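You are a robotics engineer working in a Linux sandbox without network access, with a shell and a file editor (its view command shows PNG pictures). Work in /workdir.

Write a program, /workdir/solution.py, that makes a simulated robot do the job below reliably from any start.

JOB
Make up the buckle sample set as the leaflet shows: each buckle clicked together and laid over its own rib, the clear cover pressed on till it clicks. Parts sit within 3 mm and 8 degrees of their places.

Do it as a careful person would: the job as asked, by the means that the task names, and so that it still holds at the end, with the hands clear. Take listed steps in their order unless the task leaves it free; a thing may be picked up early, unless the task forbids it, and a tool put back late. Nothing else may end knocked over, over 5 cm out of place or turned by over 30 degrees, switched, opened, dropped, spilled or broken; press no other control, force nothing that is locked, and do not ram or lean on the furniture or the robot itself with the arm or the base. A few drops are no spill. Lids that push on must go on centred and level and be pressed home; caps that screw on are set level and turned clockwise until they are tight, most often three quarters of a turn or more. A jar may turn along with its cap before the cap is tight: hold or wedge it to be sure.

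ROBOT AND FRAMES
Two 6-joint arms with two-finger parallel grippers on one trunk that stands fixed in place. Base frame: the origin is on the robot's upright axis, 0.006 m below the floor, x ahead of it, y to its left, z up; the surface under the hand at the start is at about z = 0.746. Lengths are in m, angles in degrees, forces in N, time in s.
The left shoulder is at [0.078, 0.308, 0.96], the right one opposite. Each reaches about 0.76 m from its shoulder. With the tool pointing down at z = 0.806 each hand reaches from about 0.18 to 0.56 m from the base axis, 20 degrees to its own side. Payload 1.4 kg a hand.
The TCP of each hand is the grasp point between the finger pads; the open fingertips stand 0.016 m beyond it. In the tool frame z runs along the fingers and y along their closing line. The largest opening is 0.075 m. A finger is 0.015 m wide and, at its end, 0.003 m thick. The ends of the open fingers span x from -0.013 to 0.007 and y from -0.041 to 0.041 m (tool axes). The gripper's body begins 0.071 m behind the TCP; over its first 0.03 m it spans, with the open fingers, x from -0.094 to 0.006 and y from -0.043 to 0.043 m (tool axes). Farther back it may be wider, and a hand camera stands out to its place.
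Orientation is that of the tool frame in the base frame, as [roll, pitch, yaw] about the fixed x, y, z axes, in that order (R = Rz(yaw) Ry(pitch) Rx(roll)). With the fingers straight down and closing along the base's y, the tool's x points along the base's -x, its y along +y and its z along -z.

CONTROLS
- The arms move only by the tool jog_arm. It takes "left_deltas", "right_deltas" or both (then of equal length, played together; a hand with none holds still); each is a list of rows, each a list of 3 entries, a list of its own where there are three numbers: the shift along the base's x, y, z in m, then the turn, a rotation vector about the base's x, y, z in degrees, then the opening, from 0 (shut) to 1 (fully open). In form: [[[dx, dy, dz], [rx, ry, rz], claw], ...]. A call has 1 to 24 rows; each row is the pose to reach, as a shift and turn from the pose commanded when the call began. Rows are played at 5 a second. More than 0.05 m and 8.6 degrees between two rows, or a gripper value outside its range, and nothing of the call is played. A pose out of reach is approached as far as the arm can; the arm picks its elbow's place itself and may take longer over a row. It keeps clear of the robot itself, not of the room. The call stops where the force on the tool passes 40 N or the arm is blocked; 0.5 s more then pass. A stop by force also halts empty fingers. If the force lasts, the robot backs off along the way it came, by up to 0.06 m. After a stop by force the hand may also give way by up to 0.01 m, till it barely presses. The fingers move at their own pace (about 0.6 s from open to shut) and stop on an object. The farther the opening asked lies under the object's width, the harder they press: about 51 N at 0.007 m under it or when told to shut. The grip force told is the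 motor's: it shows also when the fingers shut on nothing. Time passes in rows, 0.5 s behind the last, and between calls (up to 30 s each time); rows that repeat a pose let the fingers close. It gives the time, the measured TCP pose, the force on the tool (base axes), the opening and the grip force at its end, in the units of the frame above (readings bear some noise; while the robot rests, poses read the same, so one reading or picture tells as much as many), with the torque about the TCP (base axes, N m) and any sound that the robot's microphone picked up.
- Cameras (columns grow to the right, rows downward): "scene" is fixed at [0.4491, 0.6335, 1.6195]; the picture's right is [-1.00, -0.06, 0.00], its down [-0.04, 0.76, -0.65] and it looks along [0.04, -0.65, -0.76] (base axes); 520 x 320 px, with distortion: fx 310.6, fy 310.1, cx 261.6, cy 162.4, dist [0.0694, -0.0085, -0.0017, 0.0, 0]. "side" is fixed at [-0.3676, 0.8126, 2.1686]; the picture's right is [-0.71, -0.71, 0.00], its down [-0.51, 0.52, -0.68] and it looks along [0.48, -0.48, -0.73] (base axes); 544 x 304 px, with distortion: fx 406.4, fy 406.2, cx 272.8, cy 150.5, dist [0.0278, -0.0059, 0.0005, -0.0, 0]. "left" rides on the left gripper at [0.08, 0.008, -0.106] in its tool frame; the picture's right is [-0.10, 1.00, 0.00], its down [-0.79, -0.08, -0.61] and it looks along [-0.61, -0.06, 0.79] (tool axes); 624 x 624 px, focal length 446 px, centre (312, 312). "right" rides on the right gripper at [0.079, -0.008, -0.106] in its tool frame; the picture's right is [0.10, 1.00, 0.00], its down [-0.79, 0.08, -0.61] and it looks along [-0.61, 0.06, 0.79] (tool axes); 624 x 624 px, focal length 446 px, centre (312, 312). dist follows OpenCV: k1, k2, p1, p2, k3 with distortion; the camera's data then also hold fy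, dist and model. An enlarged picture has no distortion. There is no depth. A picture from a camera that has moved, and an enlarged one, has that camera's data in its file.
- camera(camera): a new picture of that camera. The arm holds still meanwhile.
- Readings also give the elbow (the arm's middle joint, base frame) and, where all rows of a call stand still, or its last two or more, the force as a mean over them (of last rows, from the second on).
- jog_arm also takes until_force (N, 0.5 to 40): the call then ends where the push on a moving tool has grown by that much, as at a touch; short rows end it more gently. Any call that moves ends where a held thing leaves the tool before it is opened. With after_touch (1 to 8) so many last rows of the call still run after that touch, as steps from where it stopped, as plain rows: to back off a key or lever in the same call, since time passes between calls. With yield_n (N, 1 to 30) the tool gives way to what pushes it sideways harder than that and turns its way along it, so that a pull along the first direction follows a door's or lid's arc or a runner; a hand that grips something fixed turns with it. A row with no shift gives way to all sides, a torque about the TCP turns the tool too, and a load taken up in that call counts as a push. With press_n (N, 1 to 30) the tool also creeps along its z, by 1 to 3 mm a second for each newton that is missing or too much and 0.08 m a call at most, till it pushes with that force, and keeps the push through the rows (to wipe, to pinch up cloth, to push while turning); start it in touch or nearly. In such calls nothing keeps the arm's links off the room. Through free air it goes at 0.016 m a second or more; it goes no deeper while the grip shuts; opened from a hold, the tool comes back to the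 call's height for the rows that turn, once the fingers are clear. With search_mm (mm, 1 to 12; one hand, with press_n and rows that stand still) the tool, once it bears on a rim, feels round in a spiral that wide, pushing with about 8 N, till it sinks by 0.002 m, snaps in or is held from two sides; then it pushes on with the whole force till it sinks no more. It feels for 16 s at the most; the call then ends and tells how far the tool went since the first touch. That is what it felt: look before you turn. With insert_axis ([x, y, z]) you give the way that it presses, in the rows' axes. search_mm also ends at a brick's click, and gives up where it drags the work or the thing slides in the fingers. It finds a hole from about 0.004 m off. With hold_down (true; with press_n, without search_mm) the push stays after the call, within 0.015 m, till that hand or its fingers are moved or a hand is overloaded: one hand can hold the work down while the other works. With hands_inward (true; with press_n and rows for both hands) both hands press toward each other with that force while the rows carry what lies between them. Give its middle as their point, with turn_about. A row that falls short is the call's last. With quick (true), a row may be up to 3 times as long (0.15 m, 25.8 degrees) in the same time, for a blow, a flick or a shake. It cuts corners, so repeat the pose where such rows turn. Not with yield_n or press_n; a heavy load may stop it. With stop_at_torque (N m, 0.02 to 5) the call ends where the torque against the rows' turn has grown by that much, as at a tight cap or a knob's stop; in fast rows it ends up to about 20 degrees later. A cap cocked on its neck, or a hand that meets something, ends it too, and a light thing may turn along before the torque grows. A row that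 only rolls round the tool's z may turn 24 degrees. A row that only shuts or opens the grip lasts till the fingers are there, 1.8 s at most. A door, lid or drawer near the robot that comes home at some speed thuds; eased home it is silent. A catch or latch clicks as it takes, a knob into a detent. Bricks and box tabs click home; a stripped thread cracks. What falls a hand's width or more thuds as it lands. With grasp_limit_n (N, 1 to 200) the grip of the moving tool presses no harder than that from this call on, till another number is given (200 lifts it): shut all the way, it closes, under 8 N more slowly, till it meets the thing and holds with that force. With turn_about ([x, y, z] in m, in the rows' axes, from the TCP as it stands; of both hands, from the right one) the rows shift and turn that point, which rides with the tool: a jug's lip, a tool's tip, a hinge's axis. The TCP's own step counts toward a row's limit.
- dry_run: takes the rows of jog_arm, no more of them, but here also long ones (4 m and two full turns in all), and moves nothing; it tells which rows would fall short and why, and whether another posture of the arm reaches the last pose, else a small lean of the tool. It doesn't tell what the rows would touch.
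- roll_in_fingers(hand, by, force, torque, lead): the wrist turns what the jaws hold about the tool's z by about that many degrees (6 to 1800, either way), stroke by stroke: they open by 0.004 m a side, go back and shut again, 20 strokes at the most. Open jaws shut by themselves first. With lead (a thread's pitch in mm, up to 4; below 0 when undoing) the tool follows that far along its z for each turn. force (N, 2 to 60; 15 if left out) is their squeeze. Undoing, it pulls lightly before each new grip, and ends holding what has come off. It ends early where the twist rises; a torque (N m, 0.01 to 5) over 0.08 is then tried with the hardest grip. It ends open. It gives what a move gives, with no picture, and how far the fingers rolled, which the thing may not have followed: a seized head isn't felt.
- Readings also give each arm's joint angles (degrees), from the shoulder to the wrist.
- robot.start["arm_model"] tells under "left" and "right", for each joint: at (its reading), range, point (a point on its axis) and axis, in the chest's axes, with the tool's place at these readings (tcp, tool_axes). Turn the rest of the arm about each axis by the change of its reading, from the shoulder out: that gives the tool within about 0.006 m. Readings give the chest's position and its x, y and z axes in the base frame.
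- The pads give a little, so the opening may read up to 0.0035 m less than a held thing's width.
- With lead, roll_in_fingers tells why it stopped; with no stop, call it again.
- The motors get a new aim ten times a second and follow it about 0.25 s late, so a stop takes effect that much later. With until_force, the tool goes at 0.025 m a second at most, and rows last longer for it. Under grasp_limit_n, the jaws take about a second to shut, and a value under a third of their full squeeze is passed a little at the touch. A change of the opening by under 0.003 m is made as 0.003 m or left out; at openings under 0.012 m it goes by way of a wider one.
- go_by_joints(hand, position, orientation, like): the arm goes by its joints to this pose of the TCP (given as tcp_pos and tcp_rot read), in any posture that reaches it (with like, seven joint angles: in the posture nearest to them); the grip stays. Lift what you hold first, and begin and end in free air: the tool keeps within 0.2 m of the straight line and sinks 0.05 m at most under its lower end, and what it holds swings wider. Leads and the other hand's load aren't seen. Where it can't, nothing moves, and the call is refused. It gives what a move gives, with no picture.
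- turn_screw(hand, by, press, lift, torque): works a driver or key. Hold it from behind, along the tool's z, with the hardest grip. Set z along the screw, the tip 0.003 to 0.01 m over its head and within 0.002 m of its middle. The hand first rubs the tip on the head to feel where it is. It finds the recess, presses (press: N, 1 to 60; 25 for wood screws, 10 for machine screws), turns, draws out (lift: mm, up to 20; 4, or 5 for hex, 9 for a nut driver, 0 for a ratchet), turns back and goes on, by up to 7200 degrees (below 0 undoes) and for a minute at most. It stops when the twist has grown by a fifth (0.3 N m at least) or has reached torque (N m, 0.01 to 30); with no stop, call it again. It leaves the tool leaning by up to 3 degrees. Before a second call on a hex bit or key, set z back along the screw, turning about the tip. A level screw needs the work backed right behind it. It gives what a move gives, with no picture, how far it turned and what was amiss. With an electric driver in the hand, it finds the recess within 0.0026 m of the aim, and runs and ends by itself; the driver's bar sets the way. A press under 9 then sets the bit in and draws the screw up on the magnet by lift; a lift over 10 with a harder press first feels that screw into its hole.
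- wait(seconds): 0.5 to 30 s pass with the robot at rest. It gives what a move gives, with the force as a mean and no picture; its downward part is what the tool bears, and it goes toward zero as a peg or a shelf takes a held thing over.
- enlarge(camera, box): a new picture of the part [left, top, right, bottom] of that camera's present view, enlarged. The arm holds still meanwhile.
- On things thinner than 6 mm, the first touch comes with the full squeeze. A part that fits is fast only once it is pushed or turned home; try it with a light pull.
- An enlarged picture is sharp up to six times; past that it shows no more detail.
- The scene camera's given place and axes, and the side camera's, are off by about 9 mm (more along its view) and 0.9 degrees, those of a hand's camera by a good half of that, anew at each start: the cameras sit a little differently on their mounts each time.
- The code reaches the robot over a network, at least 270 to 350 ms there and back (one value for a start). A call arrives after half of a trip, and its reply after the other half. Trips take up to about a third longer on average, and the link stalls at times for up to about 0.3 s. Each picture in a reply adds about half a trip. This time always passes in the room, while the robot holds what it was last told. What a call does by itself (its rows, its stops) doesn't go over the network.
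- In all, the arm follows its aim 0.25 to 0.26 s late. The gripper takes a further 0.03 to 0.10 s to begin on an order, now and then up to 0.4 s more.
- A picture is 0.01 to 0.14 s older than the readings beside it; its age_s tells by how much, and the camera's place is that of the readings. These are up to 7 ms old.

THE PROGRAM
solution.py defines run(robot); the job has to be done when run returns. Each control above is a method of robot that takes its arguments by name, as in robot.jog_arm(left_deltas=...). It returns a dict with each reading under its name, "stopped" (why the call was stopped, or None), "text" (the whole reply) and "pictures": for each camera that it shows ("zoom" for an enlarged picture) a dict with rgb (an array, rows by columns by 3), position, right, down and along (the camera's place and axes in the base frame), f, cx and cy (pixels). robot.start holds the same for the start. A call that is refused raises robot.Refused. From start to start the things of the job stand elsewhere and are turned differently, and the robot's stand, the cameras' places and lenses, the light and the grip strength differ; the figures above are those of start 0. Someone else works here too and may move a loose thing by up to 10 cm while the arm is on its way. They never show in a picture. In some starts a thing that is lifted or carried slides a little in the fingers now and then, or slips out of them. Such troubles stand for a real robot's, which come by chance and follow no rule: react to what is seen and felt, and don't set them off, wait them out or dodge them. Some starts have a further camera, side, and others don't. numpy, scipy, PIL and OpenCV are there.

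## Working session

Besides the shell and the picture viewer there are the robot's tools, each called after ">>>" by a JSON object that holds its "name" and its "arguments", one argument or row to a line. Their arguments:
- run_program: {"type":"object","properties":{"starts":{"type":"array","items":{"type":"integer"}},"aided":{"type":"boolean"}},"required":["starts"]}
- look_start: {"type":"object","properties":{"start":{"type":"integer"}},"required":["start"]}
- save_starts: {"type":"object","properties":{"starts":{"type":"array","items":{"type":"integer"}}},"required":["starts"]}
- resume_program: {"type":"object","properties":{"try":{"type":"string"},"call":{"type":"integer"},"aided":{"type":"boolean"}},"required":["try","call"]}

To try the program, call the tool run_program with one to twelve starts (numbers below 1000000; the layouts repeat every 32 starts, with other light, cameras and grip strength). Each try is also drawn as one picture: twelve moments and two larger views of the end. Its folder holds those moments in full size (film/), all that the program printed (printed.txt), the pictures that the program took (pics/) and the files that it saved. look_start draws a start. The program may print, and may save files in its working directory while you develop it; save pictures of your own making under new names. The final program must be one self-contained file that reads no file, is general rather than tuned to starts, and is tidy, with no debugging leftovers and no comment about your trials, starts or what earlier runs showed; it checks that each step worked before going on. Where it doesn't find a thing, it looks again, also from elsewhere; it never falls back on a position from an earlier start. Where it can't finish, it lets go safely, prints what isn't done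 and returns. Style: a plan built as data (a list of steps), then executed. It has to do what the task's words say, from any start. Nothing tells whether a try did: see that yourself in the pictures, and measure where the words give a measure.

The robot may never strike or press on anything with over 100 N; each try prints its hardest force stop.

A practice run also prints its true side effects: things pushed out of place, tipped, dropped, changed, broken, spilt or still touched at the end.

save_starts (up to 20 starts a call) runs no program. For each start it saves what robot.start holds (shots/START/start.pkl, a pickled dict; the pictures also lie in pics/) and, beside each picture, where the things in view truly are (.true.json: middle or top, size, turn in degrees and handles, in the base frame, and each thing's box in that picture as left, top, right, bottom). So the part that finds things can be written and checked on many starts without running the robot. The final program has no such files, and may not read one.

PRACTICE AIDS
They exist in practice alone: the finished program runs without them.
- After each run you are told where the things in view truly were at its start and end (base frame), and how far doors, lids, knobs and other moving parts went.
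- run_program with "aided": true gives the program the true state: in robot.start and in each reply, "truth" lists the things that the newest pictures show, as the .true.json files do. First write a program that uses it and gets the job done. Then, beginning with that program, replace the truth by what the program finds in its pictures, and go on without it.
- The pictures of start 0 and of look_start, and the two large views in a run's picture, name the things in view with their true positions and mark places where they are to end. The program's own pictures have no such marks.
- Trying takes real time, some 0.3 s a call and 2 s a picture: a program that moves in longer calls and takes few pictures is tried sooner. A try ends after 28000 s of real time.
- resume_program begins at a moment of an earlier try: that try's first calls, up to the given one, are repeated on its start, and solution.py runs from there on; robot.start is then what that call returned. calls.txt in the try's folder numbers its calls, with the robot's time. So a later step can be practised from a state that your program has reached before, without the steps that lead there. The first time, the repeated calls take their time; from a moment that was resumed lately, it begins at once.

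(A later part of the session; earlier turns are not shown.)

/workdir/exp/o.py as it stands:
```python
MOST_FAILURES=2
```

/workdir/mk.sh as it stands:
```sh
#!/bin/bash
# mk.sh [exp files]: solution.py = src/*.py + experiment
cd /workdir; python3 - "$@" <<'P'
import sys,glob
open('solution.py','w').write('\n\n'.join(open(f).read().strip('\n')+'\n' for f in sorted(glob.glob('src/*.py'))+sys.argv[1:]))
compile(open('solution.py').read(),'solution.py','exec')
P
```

```bash
cd /workdir && cat src/cc_find.py src/d_arm.py
```

```text
# ---------------------------------------------------------------- finding things

CELL = 4.0
CELLS = np.dstack(np.meshgrid(np.arange(150, 900, CELL), np.arange(-780, 700, CELL), [0.0]))


def box_mean(image, size):
    return cv2.blur(image.astype(np.float32), (int(size / CELL) | 1,) * 2)


class Chart:
    """A view laid out on the level plane at height z."""

    def __init__(self, view, z):
        self.points = CELLS + (0, 0, z)
        self.seen = view.shows(self.points.reshape(-1, 3), border=1).reshape(CELLS.shape[:2])
        self.rgb = sample(view.rgb, view.project(self.points)) * self.seen[..., None]
        r, g, b = self.rgb.transpose(2, 0, 1) + 4
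        self.red, self.blue = (r - g) / (r + g), (b - r) / (b + r)
        self.green = (g - np.maximum(r, b)) / (g + np.maximum(r, b))
        self.wood = self.seen & (b < 0.8 * np.minimum(r, g)) & (self.red < 0.3)
        usual = self.wood & (norm(CELLS - (480, 0, 0), axis=2) < 300)
        for tint, tolerance in ((self.red, 0.07), (self.blue, 0.2)) * int(usual.sum() > 200):
            self.wood &= np.abs(tint - np.median(tint[usual])) < tolerance
        if self.wood.any():
            self.red = self.red - np.median(self.red[self.wood])

    def likeness(self, colour):
        """How much each cell looks like the middle of a thing of this colour on the table."""
        light = self.rgb[..., 1]
        if colour == "white":
            wood_light = box_mean(light * self.wood, 300) / (box_mean(self.wood, 300) + 1e-3)
            pale = self.seen & ~self.wood & (self.rgb[..., 2] > 0.75 * wood_light)
            return box_mean(pale, 100) * np.minimum(box_mean(self.wood, 260), 0.6)
        around = cv2.morphologyEx(light, cv2.MORPH_CLOSE, np.ones((25, 25)))
        dark = self.seen * (1 - light / (around + 1))
        tints = {"red": (self.red - 0.05) / 0.15, "green": (self.green + 0.02) / 0.08,
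                 "blue": (self.blue + 0.02) / 0.15}
        tints = {name: np.clip(tint, 0, 1) for name, tint in tints.items()}
        tints["black"] = np.clip((dark - 0.5) / 0.2, 0, 1) * (1 - 0.8 * np.max(list(tints.values()), 0))
        blob = box_mean(np.clip((dark - 0.2) / 0.15, 0, 1) * (0.15 + tints[colour]), 28)
        return blob * np.clip(box_mean(self.wood, 120) / 0.4, 0.25, 1)

    def spots(self, colour, count):
        likeness = box_mean(self.likeness(colour), 100 if colour == "white" else 28)
        for _ in range(count):
            if likeness.max() < 0.06:
                return
            spot = self.points.reshape(-1, 3)[likeness.argmax()]
            yield spot
            likeness[norm(self.points - spot, axis=2) < (130 if colour == "white" else 42)] = 0

    def table(self, spot):
        """The outline of the table top that this spot is on."""
        solid = cv2.morphologyEx(self.wood.astype(np.uint8), cv2.MORPH_OPEN, np.ones((7, 7)))
        labels = cv2.connectedComponents(solid)[1]
        near = labels[(solid > 0) & (norm(self.points - spot, axis=2) < 220)]
        return self.points[np.isin(labels, near)][:, :2]


def search(view, thing, spot, radius, spread, screens=(), yaws=None):
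    """The best fit of a thing that lies about level, with its middle within `radius` of the spot."""
    step = 4.0 if thing.colour == "white" else 2.0
    smooth = cv2.GaussianBlur(view.rgb, (0, 0), max(0.4 * step * view.f / norm(spot - view.eye), 0.5))
    span = np.arange(-radius, radius + 0.1, step)
    grid = np.array([(x, y, 0) for x in span for y in span])
    guesses = []
    for yaw in np.arange(0, thing.period, 16 / step) if yaws is None else yaws:
        X = thing.at(spot, yaw)
        points, _, out, tone, outline, _ = thing.shape.seen_from(view, X, screens)
        some = np.flatnonzero(outline)[::max(outline.sum() // 50, 1)]
        if len(some) < 20:
            continue
        inner, outer = (sample(smooth, view.project(apply(X, points[some] + d * out[some]) + grid[:, None]))
                        for d in (-0.8 * step, 0.8 * step))
        contrast = thing.shape.rise(inner, outer, (outer + inner) / 2, tone[some])
        contrast /= np.maximum(inner, outer)[..., 1] + 25
        merit = np.clip(contrast * (1 if thing.shape.hue.any() else 5), -1, 1).mean(1)
        guesses.append((merit.max(), shift(*grid[merit.argmax()]) @ X))
    guesses.sort(key=lambda guess: -guess[0])
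    fits = [Fit(view, thing.shape, X, spread, (2.5 * step, 1.5 * step, 2, 1, 1), screens)
            for _, X in guesses[:5]]
    return max(fits, key=lambda fit: fit.merit, default=Fit(view, thing.shape, np.eye(4), spread, ()))
# ---------------------------------------------------------------- one arm

OPEN = 75.0
FRICTION = np.array([0.47, 1.8, 0.85, 1.2, 0.87, 1.0])      # how far each joint trails its aim
BREAKAWAY = np.array([1.0, 2.4, 1.3, 1.5, 1.2, 1.4])        # how far the aim leads before it stirs
SCATTER = np.array([0.1, 0.3, 0.15, 0.1, 0.08, 0.1])        # how much a tap's step varies
LEAN = np.array([0.4, 0.0, 0.0, 0.6, 0.5, 0.55])            # takes up the gears' play on one side
SAG = np.array([0.0, 0.4, 0.1, 0.0, 0.0, 0.0])
SWIVEL, SHOULDER, ELBOW = np.eye(6)[:3]


class Trouble(Exception):
    """A step did not go as planned."""


class Arm:
    """Moves one arm by its joints and takes pictures with its camera.

    The joints stick, so a fine move has two parts: short taps bring the tool onto the arc along
    which the shoulder alone lowers it to its goal, and then only the shoulder moves.
    """

    def __init__(self, robot, hand):
        self.robot, self.hand = robot, hand
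        self.bias = np.zeros(6)                     # true minus read joint angles
        self.shortfall = 0.4                        # how far the shoulder stops short on its way down
        self.opening, self.adrift, self.parked, self.clicked = OPEN, True, False, False
        self.note(robot.start)
        self.aim, self.threshold = self.reading, np.tile(1.25 * BREAKAWAY, (2, 1))
        view = View(robot.start["pictures"][hand])
        self.given_mount = inv(self.pose) @ view.camera
        self.mount, self.mount_score = self.given_mount, 0.5
        self.fit_mount(view)

    def note(self, reply):
        self.reply = reply
        angles, sign = reply[self.hand + "_joint angles"], -SIDE[self.hand]
        q = np.array([sign * angles[0], angles[1], angles[3], angles[4],
                      sign * (90 - angles[5]), sign * angles[6]])
        J = jacobian(self.hand, q)[:3]              # the position is read finer than the angles
        rest = apply(inv(forward(self.hand, q)), 1000 * np.array(reply[self.hand + "_tcp_pos"]))
        self.reading = q + J.T @ np.linalg.solve(J @ J.T + 16 * np.eye(3), rest)
        self.width = 1000 * reply[self.hand + "_width"]
        self.force = np.array(reply[self.hand + "_contact_force"])
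        self.clicked |= bool(re.search("heard.*(snap|click)", reply["text"]))

    @property
    def joints(self):
        return self.reading + self.bias

    @property
    def pose(self):
        return forward(self.hand, self.joints)

    def aim_for(self, q):
        return np.clip(q - self.bias - SAG, JOINT_MIN - 7 * ELBOW + 1, JOINT_MAX - 1)

    def jog(self, rows, **options):
        self.note(self.robot.jog_arm(**{self.hand + "_deltas": rows}, **options))

    def play(self, path, first_opening=None):
        """Aims at these joint angles in turn; from `first_opening`, the fingers move by degrees."""
        aims = [self.aim]
        for q in path:
            aim = self.aim_for(q)
            step = offset(forward(self.hand, aims[-1]), forward(self.hand, aim))
            parts = int(max(norm(step[:3]) / 46, norm(step[3:]) / 8)) + 1
            aims += list(np.linspace(aims[-1], aim, parts + 1)[1:])
        openings = iter(np.linspace(first_opening or self.opening, self.opening, len(aims) - 1) / OPEN)
        for first in range(1, len(aims), 24):
            start, rows = forward(self.hand, self.aim), []
            for aim in aims[first:first + 24]:
                T = forward(self.hand, aim)
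                rows.append([((T - start)[:3, 3] / 1000).tolist(),
                             untwist(T @ inv(start))[3:].tolist(), float(next(openings))])
            self.jog(rows)
            self.aim, self.parked = aim, False
            if self.reply["stopped"] or "out of reach" in self.reply["text"]:
                self.aim, self.adrift = self.reading, True
                break
        if self.reply["stopped"]:
            raise Trouble(self.reply["stopped"])

    def press(self, force):
        """Pushes along the fingers with this force, which stays on."""
        self.jog([[[0, 0, 0], [0, 0, 0], self.opening / OPEN]] * 18, press_n=force)
        self.aim, self.adrift = self.reading, True

    def anchor(self):
        """In free air, gives the arm a known aim again after a stop or a press."""
        aim, T = self.reading, forward(self.hand, self.reading)
        angles = Rotation.from_matrix(T[:3, :3]).as_euler("xyz", degrees=True)
        self.note(self.robot.go_by_joints(
            hand=self.hand, position=(T[:3, 3] / 1000).tolist(), orientation=angles.tolist(),
            like=list(self.reply[self.hand + "_joint angles"])))
        self.aim, self.adrift = aim, False

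    def follow(self, path):
        """Leads each joint's aim by its friction, so that the arm itself goes along this path."""
        aims, lead, turned = [], np.zeros(6), self.joints
        for q in path:
            moves = np.abs(q - turned) > 0.25
            lead, turned = np.where(moves, np.sign(q - turned), lead), np.where(moves, q, turned)
            aims.append(q + lead * FRICTION)
        self.play(aims + aims[-1:] * 2 + [path[-1] + LEAN] * 2)

    def line(self, start, goal, pace):
        step = offset(start, goal)
        shares = eased(max(norm(step[:3]) / pace, norm(step[3:]) / 5))
        return [inverse(self.hand, start @ twist(step * s)) for s in shares]

    def slide(self, goal, pace=12):
        self.follow(self.line(self.pose, goal, pace))

    def route(self, goal):
        """Poses on a straight way to the goal that bends only to keep off the shoulder."""
        q0, q1 = self.joints, inverse(self.hand, goal)
        a, b = (T[:3, 3] - shoulder(self.hand) for T in (self.pose, goal))
        poses, nearest = [], min(norm(a[:2]), norm(b[:2]), 330)
        for s in eased(max(norm(b - a) / 36, np.abs(q1 - q0).max() / 7)):
            p = a + s * (b - a)
            p[:2] *= max(nearest / norm(p[:2]), 1)
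            poses.append(pose(forward(self.hand, q0 + s * (q1 - q0))[:3, :3], p + shoulder(self.hand)))
        return poses

    def travel(self, goal, floor):
        """Goes up, over and down to the goal, crossing with the TCP no lower than `floor`."""
        def raised(T):
            return shift(z=max(floor - T[2, 3], 0)) @ T
        path = self.line(self.pose, raised(self.pose), 18) if self.pose[2, 3] < floor - 5 else []
        if self.adrift:
            ahead = shift(15 * (self.pose[0, 3] < 330)) @ raised(self.pose)
            self.follow(path + self.line(raised(self.pose), ahead, 18))
            self.anchor()
            path = []
        path += [inverse(self.hand, raised(T)) for T in self.route(goal)]
        if goal[2, 3] < floor:
            path += self.line(raised(goal), goal, 18)
        self.follow(path)
        if (np.abs(self.reading - self.aim_for(path[-1])) > 2.5 * BREAKAWAY).any():
            self.adrift = True
            raise Trouble(f"the {self.hand} arm did not arrive")

    def over(self, goal, height):
        """The pose about that high on the shoulder's arc through the goal."""
        arm_length = norm((goal[:3, 3] - shoulder(self.hand))[:2]) - 20
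        return forward(self.hand, inverse(self.hand, goal) - SHOULDER * np.degrees(height / arm_length))

    def dipped(self, goal, point):
        """The posture in which the shoulder alone has brought `point` to the goal's height."""
        q = self.joints
        for _ in range(2):
            z0, z1 = ((forward(self.hand, q + d * SHOULDER) @ point)[2, 3] for d in (0, 0.1))
            q[1] += 0.1 * (goal[2, 3] - z0) / (z1 - z0)
        return q

    def dip(self, goal, point):
        """Moves by the shoulder alone till `point` is at the goal's height or rests on something."""
        q = self.dipped(goal, point)
        q[1] += self.shortfall * (q[1] > self.joints[1])
        self.follow(np.linspace(self.joints, q, int(2 * abs(q[1] - self.joints[1])) + 3)[1:])

    def tap(self, step):
        """Moves joints by small angles, each with one short pulse of its aim."""
        q, way, size = self.joints, np.sign(step), np.minimum(np.abs(step), 0.6)
        index = (way > 0).astype(int), np.arange(6)
        pulse = way * np.minimum(self.threshold[index] + 2 * size, 2.8 * BREAKAWAY)
        rest = q - 0.2 * LEAN
        path = [rest]
        for group in np.array([[0, 0, 1, 0, 1, 1], [1, 1, 0, 1, 0, 0]]):
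            if (group * way).any():
                path += [rest + group * pulse, rest - 0.3 * group * way * BREAKAWAY, rest]
        self.play(path + [q + 0.5 * way * size + LEAN] * 2)
        went = (self.joints - q) * way
        change = np.clip(size - went + 0.1 * (went < 0.05), -0.25, 0.25) * np.abs(way)
        self.threshold[index] = np.clip(self.threshold[index] + change, 0.5 * BREAKAWAY, 2.5 * BREAKAWAY)

    def inch(self, goal, point, within, height):
        """Brings `point`, a pose in the tool's frame, onto the shoulder's arc through the goal.

        It stays about `height` over the goal. Tells whether it was `within` the limits already.
        """
        for moves in range(12):
            q = self.dipped(goal, point)
            miss = offset(forward(self.hand, q) @ point, goal)
            too_high = (self.pose @ point)[2, 3] - goal[2, 3] - height
            if np.abs(miss / within).max() < 1 and too_high < 12:
                return moves == 0
            step = best_tap(jacobian(self.hand, q, point) / np.c_[list(within)], miss / within)
            if np.abs(step).max() > 1.4 and moves % 3 == 0:
                self.slide(self.over(goal @ inv(point), height + 3))
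            elif too_high < -4 or too_high > 8:
                self.dip(shift(z=height + 1 + (moves if too_high < 0 else 0)) @ goal, point)
            else:
                self.tap(step)
        if np.abs(miss / within).max() > 3:
            raise Trouble(f"the {self.hand} hand does not come to its place")
        return False

    def land(self, goal, height, touch=False):
        """Brings the empty tool down to a pose from about that high over it, or till it may `touch`."""
        upright = shift(*goal[:3, 3])
        point = inv(goal) @ upright
        self.inch(upright, point, (2, 2, 1, 2.5, 2.5, 3), height)
        for _ in range(4):
            self.dip(upright, point)
            if not touch:
                short = (self.dipped(upright, point) - self.joints)[1]
                self.shortfall = np.clip(self.shortfall + short / 2, 0, 0.9)
            if self.pose[2, 3] < goal[2, 3] + (4.5 if touch else 2):
                return

    def grip(self, opening, rows=0):
        """Moves the fingers, and eases off whatever the hand was pressing on."""
        self.opening = min(opening, OPEN)
        self.play([self.joints + LEAN] * (rows or 5), rows and self.width + 6)

    def fit_mount(self, view):
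        """Finds where the camera truly sits on the hand, from the fingers in its view."""
        fit = Fit(view.bare(), finger_shape(self.width), view.camera @ inv(self.given_mount),
                  (6, 4, 6, 0.3, 0.3, 0.3), (12, 8, 5, 3, 2, 1, 1))
        if fit.score > self.mount_score:
            self.mount, self.mount_score = inv(fit.pose) @ view.camera, fit.score

    def look(self, point=None, radius=None):
        return take_view(self.robot, self.hand, self.pose @ self.mount, point, radius,
                         [(hand_solids(self.width), self.pose)])


def best_tap(J, miss):
    """The joint steps that make up most of a miss across the shoulder's arc with least scatter."""
    across = np.eye(6) - np.outer(J[:, 1] / J[2, 1], np.eye(6)[2])
    choices = []
    for used in list(itertools.product((0, 1), (0,), *[(0, 1)] * 4))[1:]:
        A = across @ J * used
        step = np.linalg.solve(A.T @ A + 0.05 * np.eye(6), A.T @ across @ miss)
        rest = np.abs(across @ miss - A @ step)
        cost = rest @ rest + np.sum((A * SCATTER) ** 2) + 0.1 * sum(used)
        choices.append((cost + 30 * max(rest.max() - 0.8, 0), step))
    return min(choices, key=lambda choice: choice[0])[1]
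```

```bash
cd /workdir && cat src/e_bench.py src/f_eyes.py
```

```text
# ---------------------------------------------------------------- the bench

PLATFORM = 175.0                                    # the hand keeps ahead of the robot's platform

# `approach` and `held` are the tool's pose on the thing before and after the fingers square it up.
Grasp = namedtuple("Grasp", "arm grip tilt opening approach held")


class Bench:
    """The table, the things on it, and the room that they leave to the arms."""

    def __init__(self, robot):
        self.arms = [Arm(robot, hand) for hand in SIDE]
        self.base = make_base()
        self.cover = make_cover(self.base)
        self.housings = {b: make_housing(b, self.base) for b in BUCKLES}
        self.tongues = {b: make_tongue(b, self.housings[b]) for b in BUCKLES}
        self.parts = [*self.housings.values(), *self.tongues.values()]
        self.things = [self.base, *self.parts, self.cover]
        self.site = make_base()                     # the place that is kept free for the base
        self.z = 744.0                              # the table's height, until it is measured
        self.edges = np.zeros((0, 3))               # the table's outline

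    def others(self, *things):
        """The things seen so far, except these and what rides on them."""
        return [t for t in self.things if t.place is not None and not any(map(t.rides, things))]

    def load(self, arm):
        return next((t for t in self.things if t.carrier is arm), None)

    def seat(self, thing):
        """The pose in which a thing belongs on its host, the way round that is nearest."""
        X = thing.host.pose @ thing.seat
        turned = yaw_of(inv(X) @ thing.pose)
        return X @ rz(turned - wrap(turned, thing.period))

    def headroom(self, points, things, margin):
        """How far these points lie over the table and over the things within `margin` of them."""
        tops = np.full(len(points), self.z)
        for thing in things:
            near = thing.distance(points) < margin
            tops[near] = np.maximum(tops[near], thing.spot[2] + thing.high[2])
        return (points[:, 2] - tops).min()

    def on_table(self, thing, X):
        points = apply(X, thing.underside)
        return (points[:, :2] @ self.edges[:, :2].T + self.edges[:, 2] < -20).all()

    def in_the_way(self, thing, X, gap):
        """The things that would lie nearer than that to a thing at this pose."""
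        points = apply(X, thing.underside)
        return [other for other in self.others(thing) if other.distance(points).min() < gap]

    def is_free(self, thing, X):
        return (self.on_table(thing, X) and not self.in_the_way(thing, X, 25)
                and not (self.site.found and self.site.distance(apply(X, thing.underside)).min() < 35))

    def admits(self, arm, T, opening, things, spare=4):
        """Whether the arm reaches this pose with its hand clear of these things."""
        if leeway(arm.hand, T) < spare:
            return False
        aim = forward(arm.hand, arm.aim_for(inverse(arm.hand, T)))
        points, aimed = (apply(X, hand_points(opening)) for X in (T, aim))
        points[:, 2] = np.maximum(points[:, 2], self.z + 1)
        return (min(points[:, 0].min() + 10, aimed[:, 0].min()) > PLATFORM + spare
                and self.headroom(points, things, 4) > 0)

    def grasps(self, thing, X, things, steepest=50):
        """The ways to take a thing that lies at X among these things, the more upright first."""
        found = []
        for skew, arm, grip in itertools.product((0, 12, -12, 24, -24), self.arms, thing.grips):
            if skew and len(found) > 2:
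                break
            for tilt in range(0, steepest + 1, 2):
                G = hold(*grip[:3], grip.yaw + skew, tilt)
                spare = leeway(arm.hand, X @ G)
                for gap in (24, 12) * int(spare > 4):
                    opening = min(grip.width + gap + abs(skew) / 2, OPEN)
                    if self.admits(arm, X @ G, opening, things):
                        cost = tilt + abs(skew) / 2 + abs(grip.x) / 10 + 4 * arm.parked
                        cost -= 0.6 * min(spare, 20) + gap / 2 + 8 * grip.fine
                        found.append((cost, Grasp(arm, grip, tilt, opening, G, hold(*grip[:4], tilt))))
                        break
        return [grasp for _, grasp in sorted(found, key=lambda entry: entry[0])]

    def go(self, arm, goal):
        """Takes a hand to a pose over whatever lies on the way, with the other arm out of it."""
        for other in self.arms:
            if other is not arm:
                self.park(other)
        self.cross(arm, goal)

    def cross(self, arm, goal):
        load = self.load(arm)
        points = hand_points(max(arm.opening, arm.width))
        if load:
            points = np.vstack([points, apply(load.place, load.underside)])
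        things = self.others(load)
        arm.travel(goal, 18 + max(T[2, 3] - self.headroom(apply(T, points), things, 25)
                                  for T in [arm.pose] + arm.route(goal)))

    def park(self, arm):
        if not arm.parked:
            self.cross(arm, shift(*shoulder(arm.hand)) @ rz(35 * SIDE[arm.hand]) @ shift(245, 0, -60) @ DOWN)
            arm.parked = True

    def withdraw(self):
        for arm in self.arms:
            self.park(arm)
# ---------------------------------------------------------------- looking

GOOD = 0.6                                          # the least score of a fit that is believed
VIEWPOINTS = (-90, 10, 0), (-30, -5, 20), (30, 30, -20), (90, 10, 0)    # roll, tilt, lean


def best(fits):
    return max(fits, key=lambda fit: fit.merit * fit.score)


def refit(view, shape, X, spread, screens, starts=((0, 0),)):
    """The best fit of a shape that lies about level, near to the pose X."""
    return best(Fit(view, shape, level(X) @ shift(*start), spread, (5, 3, 2, 1, 1), screens, level(X))
                for start in starts)


def viewpoint(arm, spot, distance, roll=0, tilt=0, lean=0):
    """A pose from which the hand's camera shows the spot, tilted further where reach needs it."""
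    heading = rz(np.degrees(np.arctan2(*(spot - shoulder(arm.hand))[1::-1])))
    back = shift(*-arm.mount[:3, 3] - distance * unit(np.array([-0.4, 0, 0.92])))
    for tilted in range(tilt, 60, 5):
        T = shift(*spot) @ heading @ ry(-tilted) @ rx(lean) @ rz(roll) @ DOWN @ back
        if leeway(arm.hand, T) > 5:
            break
    return T


class Eyes:
    """Keeps the bench's picture of where things are up to date."""

    def __init__(self, robot, bench):
        self.robot, self.bench, self.calibrated = robot, bench, False
        self.cameras = {name: camera_pose(picture) for name, picture in robot.start["pictures"].items()
                        if name not in SIDE}

    def screens(self, thing):
        """What may hide this thing's edges or show behind them: parts in hand or on the base, and the ribs."""
        base = self.bench.base
        screens = [(t.shape.solids, t.pose) for t in self.bench.parts
                   if t is not thing and t.found and t.carrier]
        return screens + [(base.shape.solids[2:], base.pose)] * (thing is not base)

    def room_view(self, name, point=None, radius=None):
        return take_view(self.robot, name, self.cameras[name], point, radius)

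    def lookouts(self):
        """One way after another to look at the table: the room's cameras, then the hands'."""
        bench = self.bench
        bench.withdraw()
        for name in sorted(self.cameras):
            yield partial(self.room_view, name)
        for reach, heading in itertools.product((480, 620, 340), (0, -35, 25)):
            for arm in bench.arms:
                spot = apply(rz(heading * SIDE[arm.hand]), (reach, 0, 0)) + shoulder(arm.hand)
                spot[2], arm.opening = bench.z, OPEN
                bench.go(arm, viewpoint(arm, spot, 340))
                yield arm.look

    def survey(self, things):
        """Looks round till all these things are found."""
        for look in self.lookouts():
            self.spot(look, look(), things)
            if all(thing.found for thing in things):
                return
        raise Trouble("not to be seen: " + ", ".join(t.name for t in things if not t.found))

    def spot(self, look, view, things):
        """Tries the shapes of missing things wherever a view shows their colour."""
        bench, tried = self.bench, []
        charts = {height: Chart(view, bench.z + height) for height in (9, KNOB - 5)}
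        for colour in dict.fromkeys(t.colour for t in things):
            for spot in charts[KNOB - 5 if colour == "blue" else 9].spots(colour, 6):
                spot = self.footing_of(view, spot)
                missing = [t for t in things if t.colour == colour and not t.found]
                known = [t.spot for t in bench.parts if t.found] + tried
                if not missing or any(norm((spot - other)[:2]) < 25 for other in known):
                    continue
                zoom = look(spot, missing[0].radius + 50)
                alike = [t for t in bench.things if t.colour == colour]
                fits = {t: self.search(zoom, t, spot) for t in alike}
                thing = max(alike, key=lambda t: fits[t].score)
                if thing in missing and fits[thing].score > GOOD and fits[thing].count > 100:
                    self.settle(thing, fits[thing].pose)

    def footing_of(self, view, spot):
        """What a thing stands on that seems to be at this spot over the table: the table or the deck."""
        base, sight = self.bench.base, spot - view.eye
        foot = np.r_[spot[:2], self.bench.z]
        on_deck = foot + sight / sight[2] * DECK
        return on_deck if base.found and base.distance(on_deck) < -5 else foot

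    def search(self, view, thing, spot, yaws=None):
        height = 4 if self.calibrated or view.eye[2] > self.bench.z + 500 else 20
        radius = 48 if thing is self.bench.base else 22
        return search(view, thing, spot, radius, (30, 30, height, 3, 3, 10), self.screens(thing), yaws)

    def rested(self, view, thing, X):
        """The pose refined for a thing that lies flat on the deck, if it does."""
        base = self.bench.base
        deck = base.pose @ shift(z=DECK)
        local = inv(deck) @ X
        if slope_of(local) > 6 or abs(local[2, 3]) > 4 or base.distance(X[:3, 3]) > 0:
            return X
        return Fit(view, thing.shape, X, (10, 10, 0.1, 0.1, 0.1, 10), (1.5, 1, 1), self.screens(thing),
                   deck @ level(shift(z=-local[2, 3]) @ local)).pose

    def settle(self, thing, X):
        """Notes where a thing lies, and whether on the base."""
        base = self.bench.base
        on_base = thing is not base and base.distance(apply(X, thing.middle)) < 8
        thing.put(X, base if on_base else None)

    def fit_base(self, view):
        """The base in a view of a hand that is not calibrated yet."""
        base = self.bench.base
        fits = [self.search(view, base, base.spot, yaw_of(base.pose) + np.arange(-12, 13, 3))]
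        if fits[0].score < 0.65:
            spots = Chart(view, self.bench.z + 9).spots("white", 2)
            fits += [self.search(view, base, spot - (0, 0, 9)) for spot in spots]
        return best(fits + [Fit(view, base.shape, best(fits).pose @ rz(yaw) @ shift(y=y),
                                (30, 30, 20, 5, 5, 10), (12, 8, 5, 3, 2, 1, 1))
                            for yaw in (0, 180) for y in (-7, 0, 7)])

    def calibrate(self):
        """Finds the joints' true angles, and the base, from several views of it with each hand."""
        bench, base, sightings = self.bench, self.bench.base, []
        for arm, angles in itertools.product(bench.arms, VIEWPOINTS):
            bench.go(arm, viewpoint(arm, base.spot, 250, *angles))
            view = arm.look()
            arm.fit_mount(view)
            fit = self.fit_base(view)
            if fit.score > 0.75 and fit.count > 200:
                sightings.append((arm, arm.reading, inv(view.camera) @ fit.pose))
                base.put(level(shift(z=bench.z - fit.pose[2, 3]) @ fit.pose))
        base.found = False
        if min(sum(sighting[0] is arm for sighting in sightings) for arm in bench.arms) < 3:
            raise Trouble("too few views show the base")
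        biases, X, misfit = solve_biases(sightings, base.pose)
        if misfit > 6:
            raise Trouble("the views of the base do not agree")
        for arm in bench.arms:
            arm.bias = biases[arm.hand]
        base.put(X)
        bench.z, self.calibrated = X[2, 3], True

    def map_table(self):
        """Corrects the aim of the room's cameras by the base, and finds the table's outline."""
        bench, base, points = self.bench, self.bench.base, []
        bench.withdraw()
        for name, camera in self.cameras.items():
            fit = search(self.room_view(name, base.spot, 190), base, base.spot, 72, (30, 30, 4, 1, 1, 5),
                         yaws=yaw_of(base.pose) + np.arange(-3, 4))
            if fit.score > 0.5:
                rays = [[unit(X[:3, 3] - camera[:3, 3])] for X in (base.pose, fit.pose)]
                camera[:3, :3] = Rotation.from_rotvec(np.cross(rays[1][0], rays[0][0])).as_matrix() @ camera[:3, :3]
            points.append(Chart(self.room_view(name), bench.z).table(base.spot))
        points.append(apply(base.pose, 1.5 * base.underside)[:, :2])
        bench.edges = ConvexHull(np.vstack(points)).equations

    def check_base(self, view):
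        """Finds the base by its edges or, under the cover, whose walls mimic them, by its buckles."""
        base, cover = self.bench.base, self.bench.cover
        shape, screens, spread = base.shape, self.screens(base), (15, 15, 12, 0.8, 0.8, 4)
        if cover.carrier:
            shape = joined((t.shape, t.place) for t in self.bench.parts if t.carrier is base)
            screens = [(cover.shape.solids, cover.pose)]
        fit = refit(view, shape, base.pose, spread, screens, itertools.product((0, -6, 6), repeat=2))
        if fit.score < (0.5 if cover.carrier else 0.7):
            fit = best([fit, search(view, base, base.spot, 24, spread, self.screens(base),
                                    yaw_of(base.pose) + np.arange(-12, 13, 3))])
        base.found = fit.score > 0.5
        if not base.found:
            raise Trouble("the base is not where it was")
        base.put(fit.pose)

    def check_load(self, view, arm):
        """Sees how the thing in a hand sits between the fingers, where it may have slid."""
        thing = self.bench.load(arm)
        fit_from = partial(Fit, view, thing.shape, screens=self.screens(thing))
        fit = fit_from(thing.pose, (2, 2, 2, 1, 1, 1), (1.5, 1, 1))
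        if fit.score < 0.9:
            pads = inv(thing.place) @ shift(z=TIP - 5)
            slid = [thing.pose @ pads @ shift(x, 0, z) @ ry(pitch) @ inv(pads)
                    for x, z, pitch in itertools.product((-4, 0, 4), (-2, 3), (-12, 0, 12))]
            other = best(fit_from(X, (6, 8, 8, 8, 8, 4), (3, 2, 1, 1)) for X in slid)
            fit = other if other.score > fit.score + 0.1 else fit
        if fit.score < 0.5:
            raise Trouble(f"the {thing.name} is not held as it was")
        thing.put(fit.pose, arm)

    def locate(self, arm, *things):
        """Finds things that should be lying under the hand."""
        base, view = self.bench.base, arm.look()
        if things[0].rides(base):
            self.check_base(view)
        for thing in (thing for thing in things if thing is not base):
            fit = refit(view, thing.shape, thing.pose, (15, 15, 8, 1.5, 1.5, 10), self.screens(thing))
            for yaws in (yaw_of(thing.pose) + np.arange(-16, 17, 4), None):
                if fit.score < 0.8:
                    fit = best([fit, self.search(view, thing, thing.spot, yaws)])
            thing.found = False
            if fit.score > (0.4 if norm(offset(thing.pose, fit.pose)) < 6 else GOOD):
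                self.settle(thing, self.rested(view, thing, fit.pose))
            else:
                self.spot(arm.look, view, [thing])
            if not thing.found:
                raise Trouble(f"the {thing.name} is not where it was")


def solve_biases(sightings, guess):
    """The joint biases and the base's pose that fit all sightings, and the worst one's misfit."""
    def unpack(p):
        return {"left": p[:6], "right": p[6:12]}, shift(*p[12:15]) @ rz(p[15])

    def seen(sighting, bias):
        arm, q, in_camera = sighting
        return forward(arm.hand, q + bias) @ arm.mount @ in_camera

    def misses(p):
        biases, X = unpack(p)
        return np.array([w @ offset(X, seen(s, biases[s[0].hand])) for w, s in zip(weights, sightings)])

    weights = []
    for sighting in sightings:
        play = np.array([offset(seen(sighting, 0), seen(sighting, d)) for d in 0.2 * np.eye(6)])
        weights.append(inv(np.linalg.cholesky(play.T @ play + np.diag([.3, .3, .5, .3, .3, .15]) ** 2)))
    p = least_squares(lambda p: np.r_[misses(p).ravel(), p[:12] / 2],
                      np.r_[np.zeros(12), guess[:3, 3], yaw_of(guess)], loss="soft_l1").x
    return *unpack(p), np.abs(misses(p)).max()
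```

```bash
cd /workdir && cat src/g_hands.py src/h_job.py
```

```text
# ---------------------------------------------------------------- taking and setting down

class Hands:
    """Moves things about on the table."""

    def __init__(self, bench, eyes):
        self.bench, self.eyes = bench, eyes

    def obstacles(self, thing):
        """What the hand has to keep clear of when it takes this thing."""
        return [other for other in self.bench.others(thing) if not thing.rides(other)]

    def direct(self, thing, grasps, goal):
        """The first of these grasps with which the thing can also be set at its goal."""
        steepest = 36 if thing is self.bench.base else 16
        for grasp, yaw in itertools.product(grasps, range(0, 360, thing.period)):
            if (grasp.grip.fine and grasp.tilt <= steepest and grasp.arm.hand in thing.hands
                    and self.bench.admits(grasp.arm, goal @ rz(yaw) @ grasp.held, grasp.opening, [], 8)):
                return grasp

    def free_poses(self, thing, goal):
        """Where the thing could be laid on the table, those on the way to its goal first."""
        bench, here, there = self.bench, thing.spot, apply(goal, thing.middle)
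        spots = [np.array([x, y, bench.z]) for x in range(260, 580, 30) for y in range(-450, 451, 30)]
        choices = sorted(itertools.product(spots, range(-150, 181, 30)), key=lambda choice:
                         norm(choice[0] - here) + 1.5 * norm(choice[0] - there) + abs(choice[1]))
        poses = (thing.at(spot, yaw_of(goal) + yaw) for spot, yaw in choices)
        return (X for X in poses if bench.is_free(thing, X))

    def choose(self, thing, goal, aside=False):
        """A grasp for the thing and, unless it serves at the goal too, where to take a new hold."""
        bench, things = self.bench, self.bench.others(thing)
        grasps = bench.grasps(thing, self.footing(thing), self.obstacles(thing))
        if not aside and self.direct(thing, grasps, goal):
            return self.direct(thing, grasps, goal), None
        first = {(grasp.arm, grasp.grip): grasp for grasp in grasps[::-1]}
        grasps = [grasp for grasp in grasps if first[grasp.arm, grasp.grip] is grasp][:4]
        stops = ((grasp, X) for X in self.free_poses(thing, goal) for grasp in grasps
                 if bench.admits(grasp.arm, X @ grasp.held, grasp.opening + 10, things, 8))
        stops = list(itertools.islice(stops, 40)) if grasps else []
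        for grasp, X in stops:
            if aside or self.direct(thing, bench.grasps(thing, X, things, 8), goal):
                return grasp, X
        return stops[0] if stops else (None, None)

    def footing(self, thing):
        return level(thing.pose) if slope_of(thing.pose) < 5 else thing.pose

    def fetch(self, thing, goal):
        """Gets a thing into a hand that can set it at its goal, and tells which."""
        for _ in range(6):
            grasp, stop = self.choose(thing, goal)
            if grasp is None:
                self.free(thing)
            elif self.take(thing, grasp):
                if stop is None:
                    return grasp.arm
                self.set_down(thing, stop)
        raise Trouble(f"the {thing.name} could not be brought within reach")

    def free(self, thing):
        """Makes room for the fingers round a thing."""
        for other in sorted(self.bench.in_the_way(thing, thing.pose, 60), key=lambda t: t.distance(thing.spot)):
            if not thing.rides(other) and self.move_aside(other):
                return
        raise Trouble(f"there is no way to take the {thing.name}")

    def move_aside(self, thing):
        """Lays a thing on a free place, and tells whether there was a way to take it."""
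        grasp, stop = self.choose(thing, thing.pose, aside=True)
        if grasp and self.take(thing, grasp):
            self.set_down(thing, stop)
        return grasp is not None

    def take(self, thing, grasp):
        """Looks at a thing from close by and takes it, unless it lies otherwise than planned."""
        bench, arm, expected = self.bench, grasp.arm, thing.pose
        arm.opening = OPEN
        bench.go(arm, arm.over(self.footing(thing) @ grasp.approach, 35) @ shift(z=-15))
        self.eyes.locate(arm, thing)
        T = self.footing(thing) @ grasp.approach
        if (norm(offset(expected, thing.pose)) > 30
                or not bench.admits(arm, T, grasp.opening, self.obstacles(thing), 2)):
            return False
        arm.opening = grasp.opening
        arm.slide(arm.over(T, 18))
        arm.land(T, 18)
        arm.grip(0)
        if abs(arm.width + 1 - grasp.grip.width) > 2.5:
            raise Trouble(f"the fingers missed the {thing.name}")
        along, _, deeper = offset(T, arm.pose)[:3]
        thing.put(arm.pose @ inv(grasp.held @ shift(along, 0, deeper)), arm)
        self.eyes.check_load(arm.look(), arm)
        return True

    def set_down(self, thing, X):
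        arm = thing.carrier
        self.bench.go(arm, arm.over(X @ inv(thing.place), 10))
        arm.dip(shift(z=-4) @ X, thing.place)
        self.let_go(thing)

    def put_aside(self, thing):
        """Lays a held thing on the nearest free place or, failing one, on what lies under it."""
        bench, arm = self.bench, thing.carrier
        poses = (X for X in self.free_poses(thing, thing.pose)
                 if bench.admits(arm, X @ inv(thing.place), OPEN, bench.others(thing), 10))
        self.set_down(thing, next(poses, thing.at((*thing.spot[:2], bench.z), yaw_of(thing.pose))))

    def let_go(self, thing):
        arm = thing.carrier
        self.eyes.settle(thing, thing.pose)
        arm.grip(arm.width + 16)
        arm.slide(arm.over(arm.pose, 25), 8)
        arm.grip(OPEN)
# ---------------------------------------------------------------- the job

class Job:
    """The steps that make up the set, and the checks that tell whether they are done."""

    def __init__(self, robot):
        self.bench = Bench(robot)
        self.eyes = Eyes(robot, self.bench)
        self.hands = Hands(self.bench, self.eyes)
        self.upset, self.clicked = False, set()

    def across(self, X, y, z, arms=None):
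        """The arm and the pose that best close the fingers along a buckle at X, round its y."""
        choices = [(arm, hold(0, y, z, yaw, 7)) for arm in arms or self.bench.arms for yaw in (0, 180)]
        return max(choices, key=lambda c: min(leeway(c[0].hand, X @ c[1]), 20) - 10 * c[0].parked)

    def suits(self, X, spare):
        """Whether the arms can do all their work on a base at X, with that much to spare.

        The right hand has to come down on the tongues' seats from the side, clear of the housings.
        """
        bench = self.bench
        left, right = bench.arms
        for b in BUCKLES:
            housing, tongue = (X @ b.seat @ hold(0, y, 3, 90, 0) for y in (b.slot_y, -b.prongs - 16))
            ahead = np.degrees(np.arcsin(unit((tongue[:3, 3] - shoulder("right"))[:2]) @ X[:2, 1]))
            if not (bench.admits(left, housing, OPEN, [], spare) and ahead < 16 - spare
                    and bench.admits(right, tongue, OPEN, [], spare)):
                return False
        return bench.on_table(bench.base, X)

    def base_is_ready(self):
        bench, base = self.bench, self.bench.base
        return (any(map(self.is_seated, bench.housings.values()))
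                or self.suits(base.pose, 8) and not bench.in_the_way(base, base.pose, 15))

    def draw_base(self):
        """Clears a place where both arms can work on the base, and sets it down there."""
        bench, base = self.bench, self.bench.base
        steps = itertools.product(range(-40, 121, 10), range(-200, 201, 10), range(-30, 31, 5))
        poses = (shift(365 + x, y, bench.z) @ rz(yaw - 130) for x, y, yaw in sorted(steps, key=norm))
        goal = min(itertools.islice((X for X in poses if self.suits(X, 14)), 60),
                   key=lambda X: len(bench.in_the_way(base, X, 25)), default=None)
        if goal is None:
            raise Trouble("there is no room to work in")
        bench.site.put(goal)
        for thing in bench.in_the_way(base, goal, 25):
            self.hands.move_aside(thing)
        bench.site.found = False
        if not bench.in_the_way(base, goal, 20):
            arm = self.hands.fetch(base, goal)
            self.hands.set_down(base, goal)
            self.eyes.locate(arm, base)

    def is_seated(self, thing):
        if thing.carrier is not self.bench.base or not thing.found:
            return False
        return (np.abs(offset(self.bench.seat(thing), thing.pose)) < (3.5, 3.5, 4, 6, 6, 8)).all()

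    def watch(self, arm):
        view = arm.look()
        self.eyes.check_base(view)
        self.eyes.check_load(view, arm)

    def lay(self, thing, lip, gate, hover, within):
        """Lowers a thing into its seat, and tells which arm holds it there.

        Coming down from `hover`, it has to be in line at the height `gate`, or it stays on the `lip`.
        """
        bench, host = self.bench, thing.host
        arm = self.hands.fetch(thing, bench.seat(thing))
        seat = max((thing.seat @ rz(yaw) for yaw in range(0, 360, thing.period)),
                   key=lambda X: leeway(arm.hand, host.pose @ X @ inv(thing.place)))

        def at(height):
            return host.pose @ seat @ shift(z=height)

        bench.go(arm, arm.over(at(gate) @ inv(thing.place), hover - gate + 3))
        error = np.eye(4)
        for _ in range(4):
            for _ in range(5):
                self.watch(arm)
                if arm.inch(error @ at(gate), thing.place, within, hover - gate):
                    break
            for depth in (1, 3, 5):
                arm.dip(at(-depth), thing.place)
                self.watch(arm)
                height = apply(inv(at(0)) @ thing.pose, thing.underside)[:, 2].min()
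                if not 1.2 < height < lip - 3:
                    break
            error = self.depth_error(arm, at(0 if height < lip - 3 else lip))
            if height < lip - 3 and (np.abs(offset(error @ at(0), thing.pose)[:2]) < 2.2).all():
                return arm
            arm.dip(at(hover + 2), thing.place)
        raise Trouble(f"the {thing.name} does not go into its seat")

    def depth_error(self, arm, rest):
        """How far off the camera sees the thing in a hand, given that it rests at this height."""
        thing = self.bench.load(arm)
        point = apply(thing.pose, [0, thing.grips[0].y, 0])
        sight = point - (arm.pose @ arm.mount)[:3, 3]
        return shift(*sight / sight[2] * np.clip(apply(inv(rest), point)[2], -1.2, 1.2))

    def leave(self, arm, thing):
        self.hands.let_go(thing)
        self.eyes.locate(arm, thing)

    def lay_housing(self, b):
        housing, lip = self.bench.housings[b], b.rib_height
        self.leave(self.lay(housing, lip, lip, lip + 7, (0.5, 0.5, 1, 1.2, 1.2, 0.8)), housing)

    def lay_tongue(self, b):
        """Sets a tongue before its housing and, by the first joint alone, swings its tips in."""
        tongue = self.bench.tongues[b]
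        arm = self.lay(tongue, b.height - 2.5, 0, b.height + 4, (0.8, 1.2, 1, 1, 0.8, 1.2))

        def depth():
            return offset(tongue.host.pose, tongue.pose)[1] + b.prongs

        for goal in (12, 12, -7):
            swing = (goal - depth()) / jacobian(arm.hand, arm.joints, tongue.place)[1, 0]
            arm.follow(np.linspace(arm.joints, arm.joints + swing * SWIVEL, 8)[1:])
            self.watch(arm)
            if depth() > 4:
                return self.leave(arm, tongue)
        raise Trouble(f"the {tongue.name} does not enter its housing")

    def gap(self, b):
        """How far a tongue still has to slide into its housing; endless if it is not lined up."""
        tongue = self.bench.tongues[b]
        if b in self.clicked:
            return 0
        if tongue.carrier is not self.bench.base or not tongue.found:
            return np.inf
        x, y, z, *angles = offset(self.bench.housings[b].pose, tongue.pose @ shift(y=b.prongs))
        slack = 2.5 if y > 4 else 1                 # once inside, the housing guides it
        lined_up = -6 < y < b.prongs + 5 and max(abs(x) / 2.5, abs(z) / 3, norm(angles) / 9) < slack
        return b.prongs - y if lined_up else np.inf

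    def push_tongue(self, b):
        """Slides a tongue into its housing with the back of a finger, by opening the hand."""
        bench, tongue = self.bench, self.bench.tongues[b]
        arm, G = self.across(level(tongue.pose), -b.FRAME - 9, 4.5)
        arm.opening = OPEN
        bench.go(arm, arm.over(level(tongue.pose) @ shift(y=45) @ G, 35))
        self.eyes.locate(arm, tongue.host, tongue)
        if self.gap(b) == np.inf:
            raise Trouble(f"the {tongue.name} is not lined up")
        stroke = min(self.gap(b) + 2, OPEN / 2)
        arm.opening = 0
        arm.slide(arm.over(level(tongue.pose) @ G, 22))
        arm.land(level(tongue.pose) @ G, 20)
        arm.grip(2 * stroke, rows=12)
        tongue.put(tongue.pose @ shift(y=stroke - 4), bench.base)
        self.hover_to_click(b)

    def hover_to_click(self, b):
        bench, housing, tongue = self.bench, self.bench.housings[b], self.bench.tongues[b]
        arm, G = self.across(level(housing.pose), (b.length - 10) / 2, b.height - 6)
        arm.opening = OPEN
        bench.go(arm, arm.over(level(housing.pose) @ shift(y=-8) @ G, 30))
        self.eyes.locate(arm, housing, tongue)
        return arm

    def click(self, b):
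        """Squeezes a buckle shut, one finger in the tongue's window and one behind the housing."""
        arm, housing = self.hover_to_click(b), self.bench.housings[b]
        if self.gap(b) > 9:
            raise Trouble(f"the {b.colour} tongue is not far enough in")
        near, far = -self.gap(b) - 11.5, b.length + 5
        T = level(housing.pose) @ self.across(level(housing.pose), (near + far) / 2, b.height - 5, [arm])[1]
        arm.opening = min(far - near, OPEN)
        arm.slide(arm.over(T, 14))
        arm.land(T, 12, touch=True)
        arm.clicked = False
        arm.grip(0)
        arm.grip(arm.width + 10)
        arm.slide(arm.over(arm.pose, 25), 8)
        if not arm.clicked:
            raise Trouble(f"the {b.colour} buckle did not click")
        self.clicked.add(b)
        self.bench.tongues[b].put(housing.pose @ shift(y=-0.5), self.bench.base)

    def press_cover(self):
        """Lowers the cover round the deck and presses it down, harder each time, till it clicks."""
        cover = self.bench.cover
        lip = DECK - cover.seat[2, 3]
        arm = self.lay(cover, lip, lip, 29, (0.9, 0.6, 1, 1.2, 0.8, 0.4))
        arm.clicked = False
        for force in (14, 21, 26, 30, 30):
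            if not arm.clicked:
                arm.press(force)
        arm.press(1)
        if not arm.clicked:
            raise Trouble("the cover did not click")
        self.clicked.add(cover)
        self.hands.let_go(cover)

    def recover(self):
        """After a mishap, lays down whatever a hand still holds and lifts the hands clear."""
        bench = self.bench
        for arm in bench.arms:
            thing = bench.load(arm)
            if thing:
                arm.grip(0)
            if thing and arm.width > 2.5:
                self.hands.put_aside(thing)
            elif not arm.parked:
                if thing:
                    thing.put(thing.at((*thing.spot[:2], bench.z), yaw_of(thing.pose)))
                    thing.found = False
                arm.grip(arm.width + 12)
                arm.slide(shift(z=30) @ arm.pose)
        self.upset = False


Step = namedtuple("Step", "title action is_done")
MOST_STEPS, MOST_FAILURES = 150, 6


def make_plan(job):
    bench, eyes = job.bench, job.eyes
    plan = [
        Step("let go safely", job.recover, lambda: not job.upset),
        Step("find the base", partial(eyes.survey, [bench.base]), lambda: bench.base.found),
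        Step("calibrate the arms", eyes.calibrate, lambda: eyes.calibrated),
        Step("map the table", eyes.map_table, lambda: len(bench.edges) > 0),
        Step("find the parts", partial(eyes.survey, bench.things), lambda: all(t.found for t in bench.things)),
        Step("draw the base near", job.draw_base, job.base_is_ready)]
    for b in BUCKLES:
        plan.append(Step(f"lay the {b.colour} housing over its rib", partial(job.lay_housing, b),
                         partial(job.is_seated, bench.housings[b])))
    for b in BUCKLES:
        plan += [
            Step(f"line up the {b.colour} tongue", partial(job.lay_tongue, b), lambda b=b: job.gap(b) < np.inf),
            Step(f"push the {b.colour} tongue in", partial(job.push_tongue, b), lambda b=b: job.gap(b) < 9),
            Step(f"click the {b.colour} buckle shut", partial(job.click, b), lambda b=b: b in job.clicked)]
    return plan + [
        Step("press the cover on", job.press_cover, lambda: bench.cover in job.clicked),
        Step("take the hands away", bench.withdraw, lambda: all(arm.parked for arm in bench.arms))]


def execute(plan, job, errors):
    """Carries out the first step that is not done, over and over, till none is left or one keeps failing."""
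    failures = Counter()
    for _ in range(MOST_STEPS):
        step = next((step for step in plan if not step.is_done()), None)
        if step is None or failures[step.title] >= MOST_FAILURES:
            return
        try:
            step.action()
        except errors as trouble:
            print(f"{step.title}: {trouble}")
            job.upset = True
        failures[step.title] += not step.is_done()


def run(robot):
    job, errors = Job(robot), (Trouble, robot.Refused)
    plan = make_plan(job)
    execute(plan, job, errors)
    execute([plan[0], plan[-1]], job, errors)
    undone = [step.title for step in plan if not step.is_done()]
    print("Not done: " + "; ".join(undone) if undone else "The set is made up.")
```

```bash
cd /workdir && echo 'MOST_FAILURES=4' > exp/o.py; ./mk.sh exp/o.py exp/trace.py && nproc && wc solution.py
```

```text
2
 1776 10336 85885 solution.py
```

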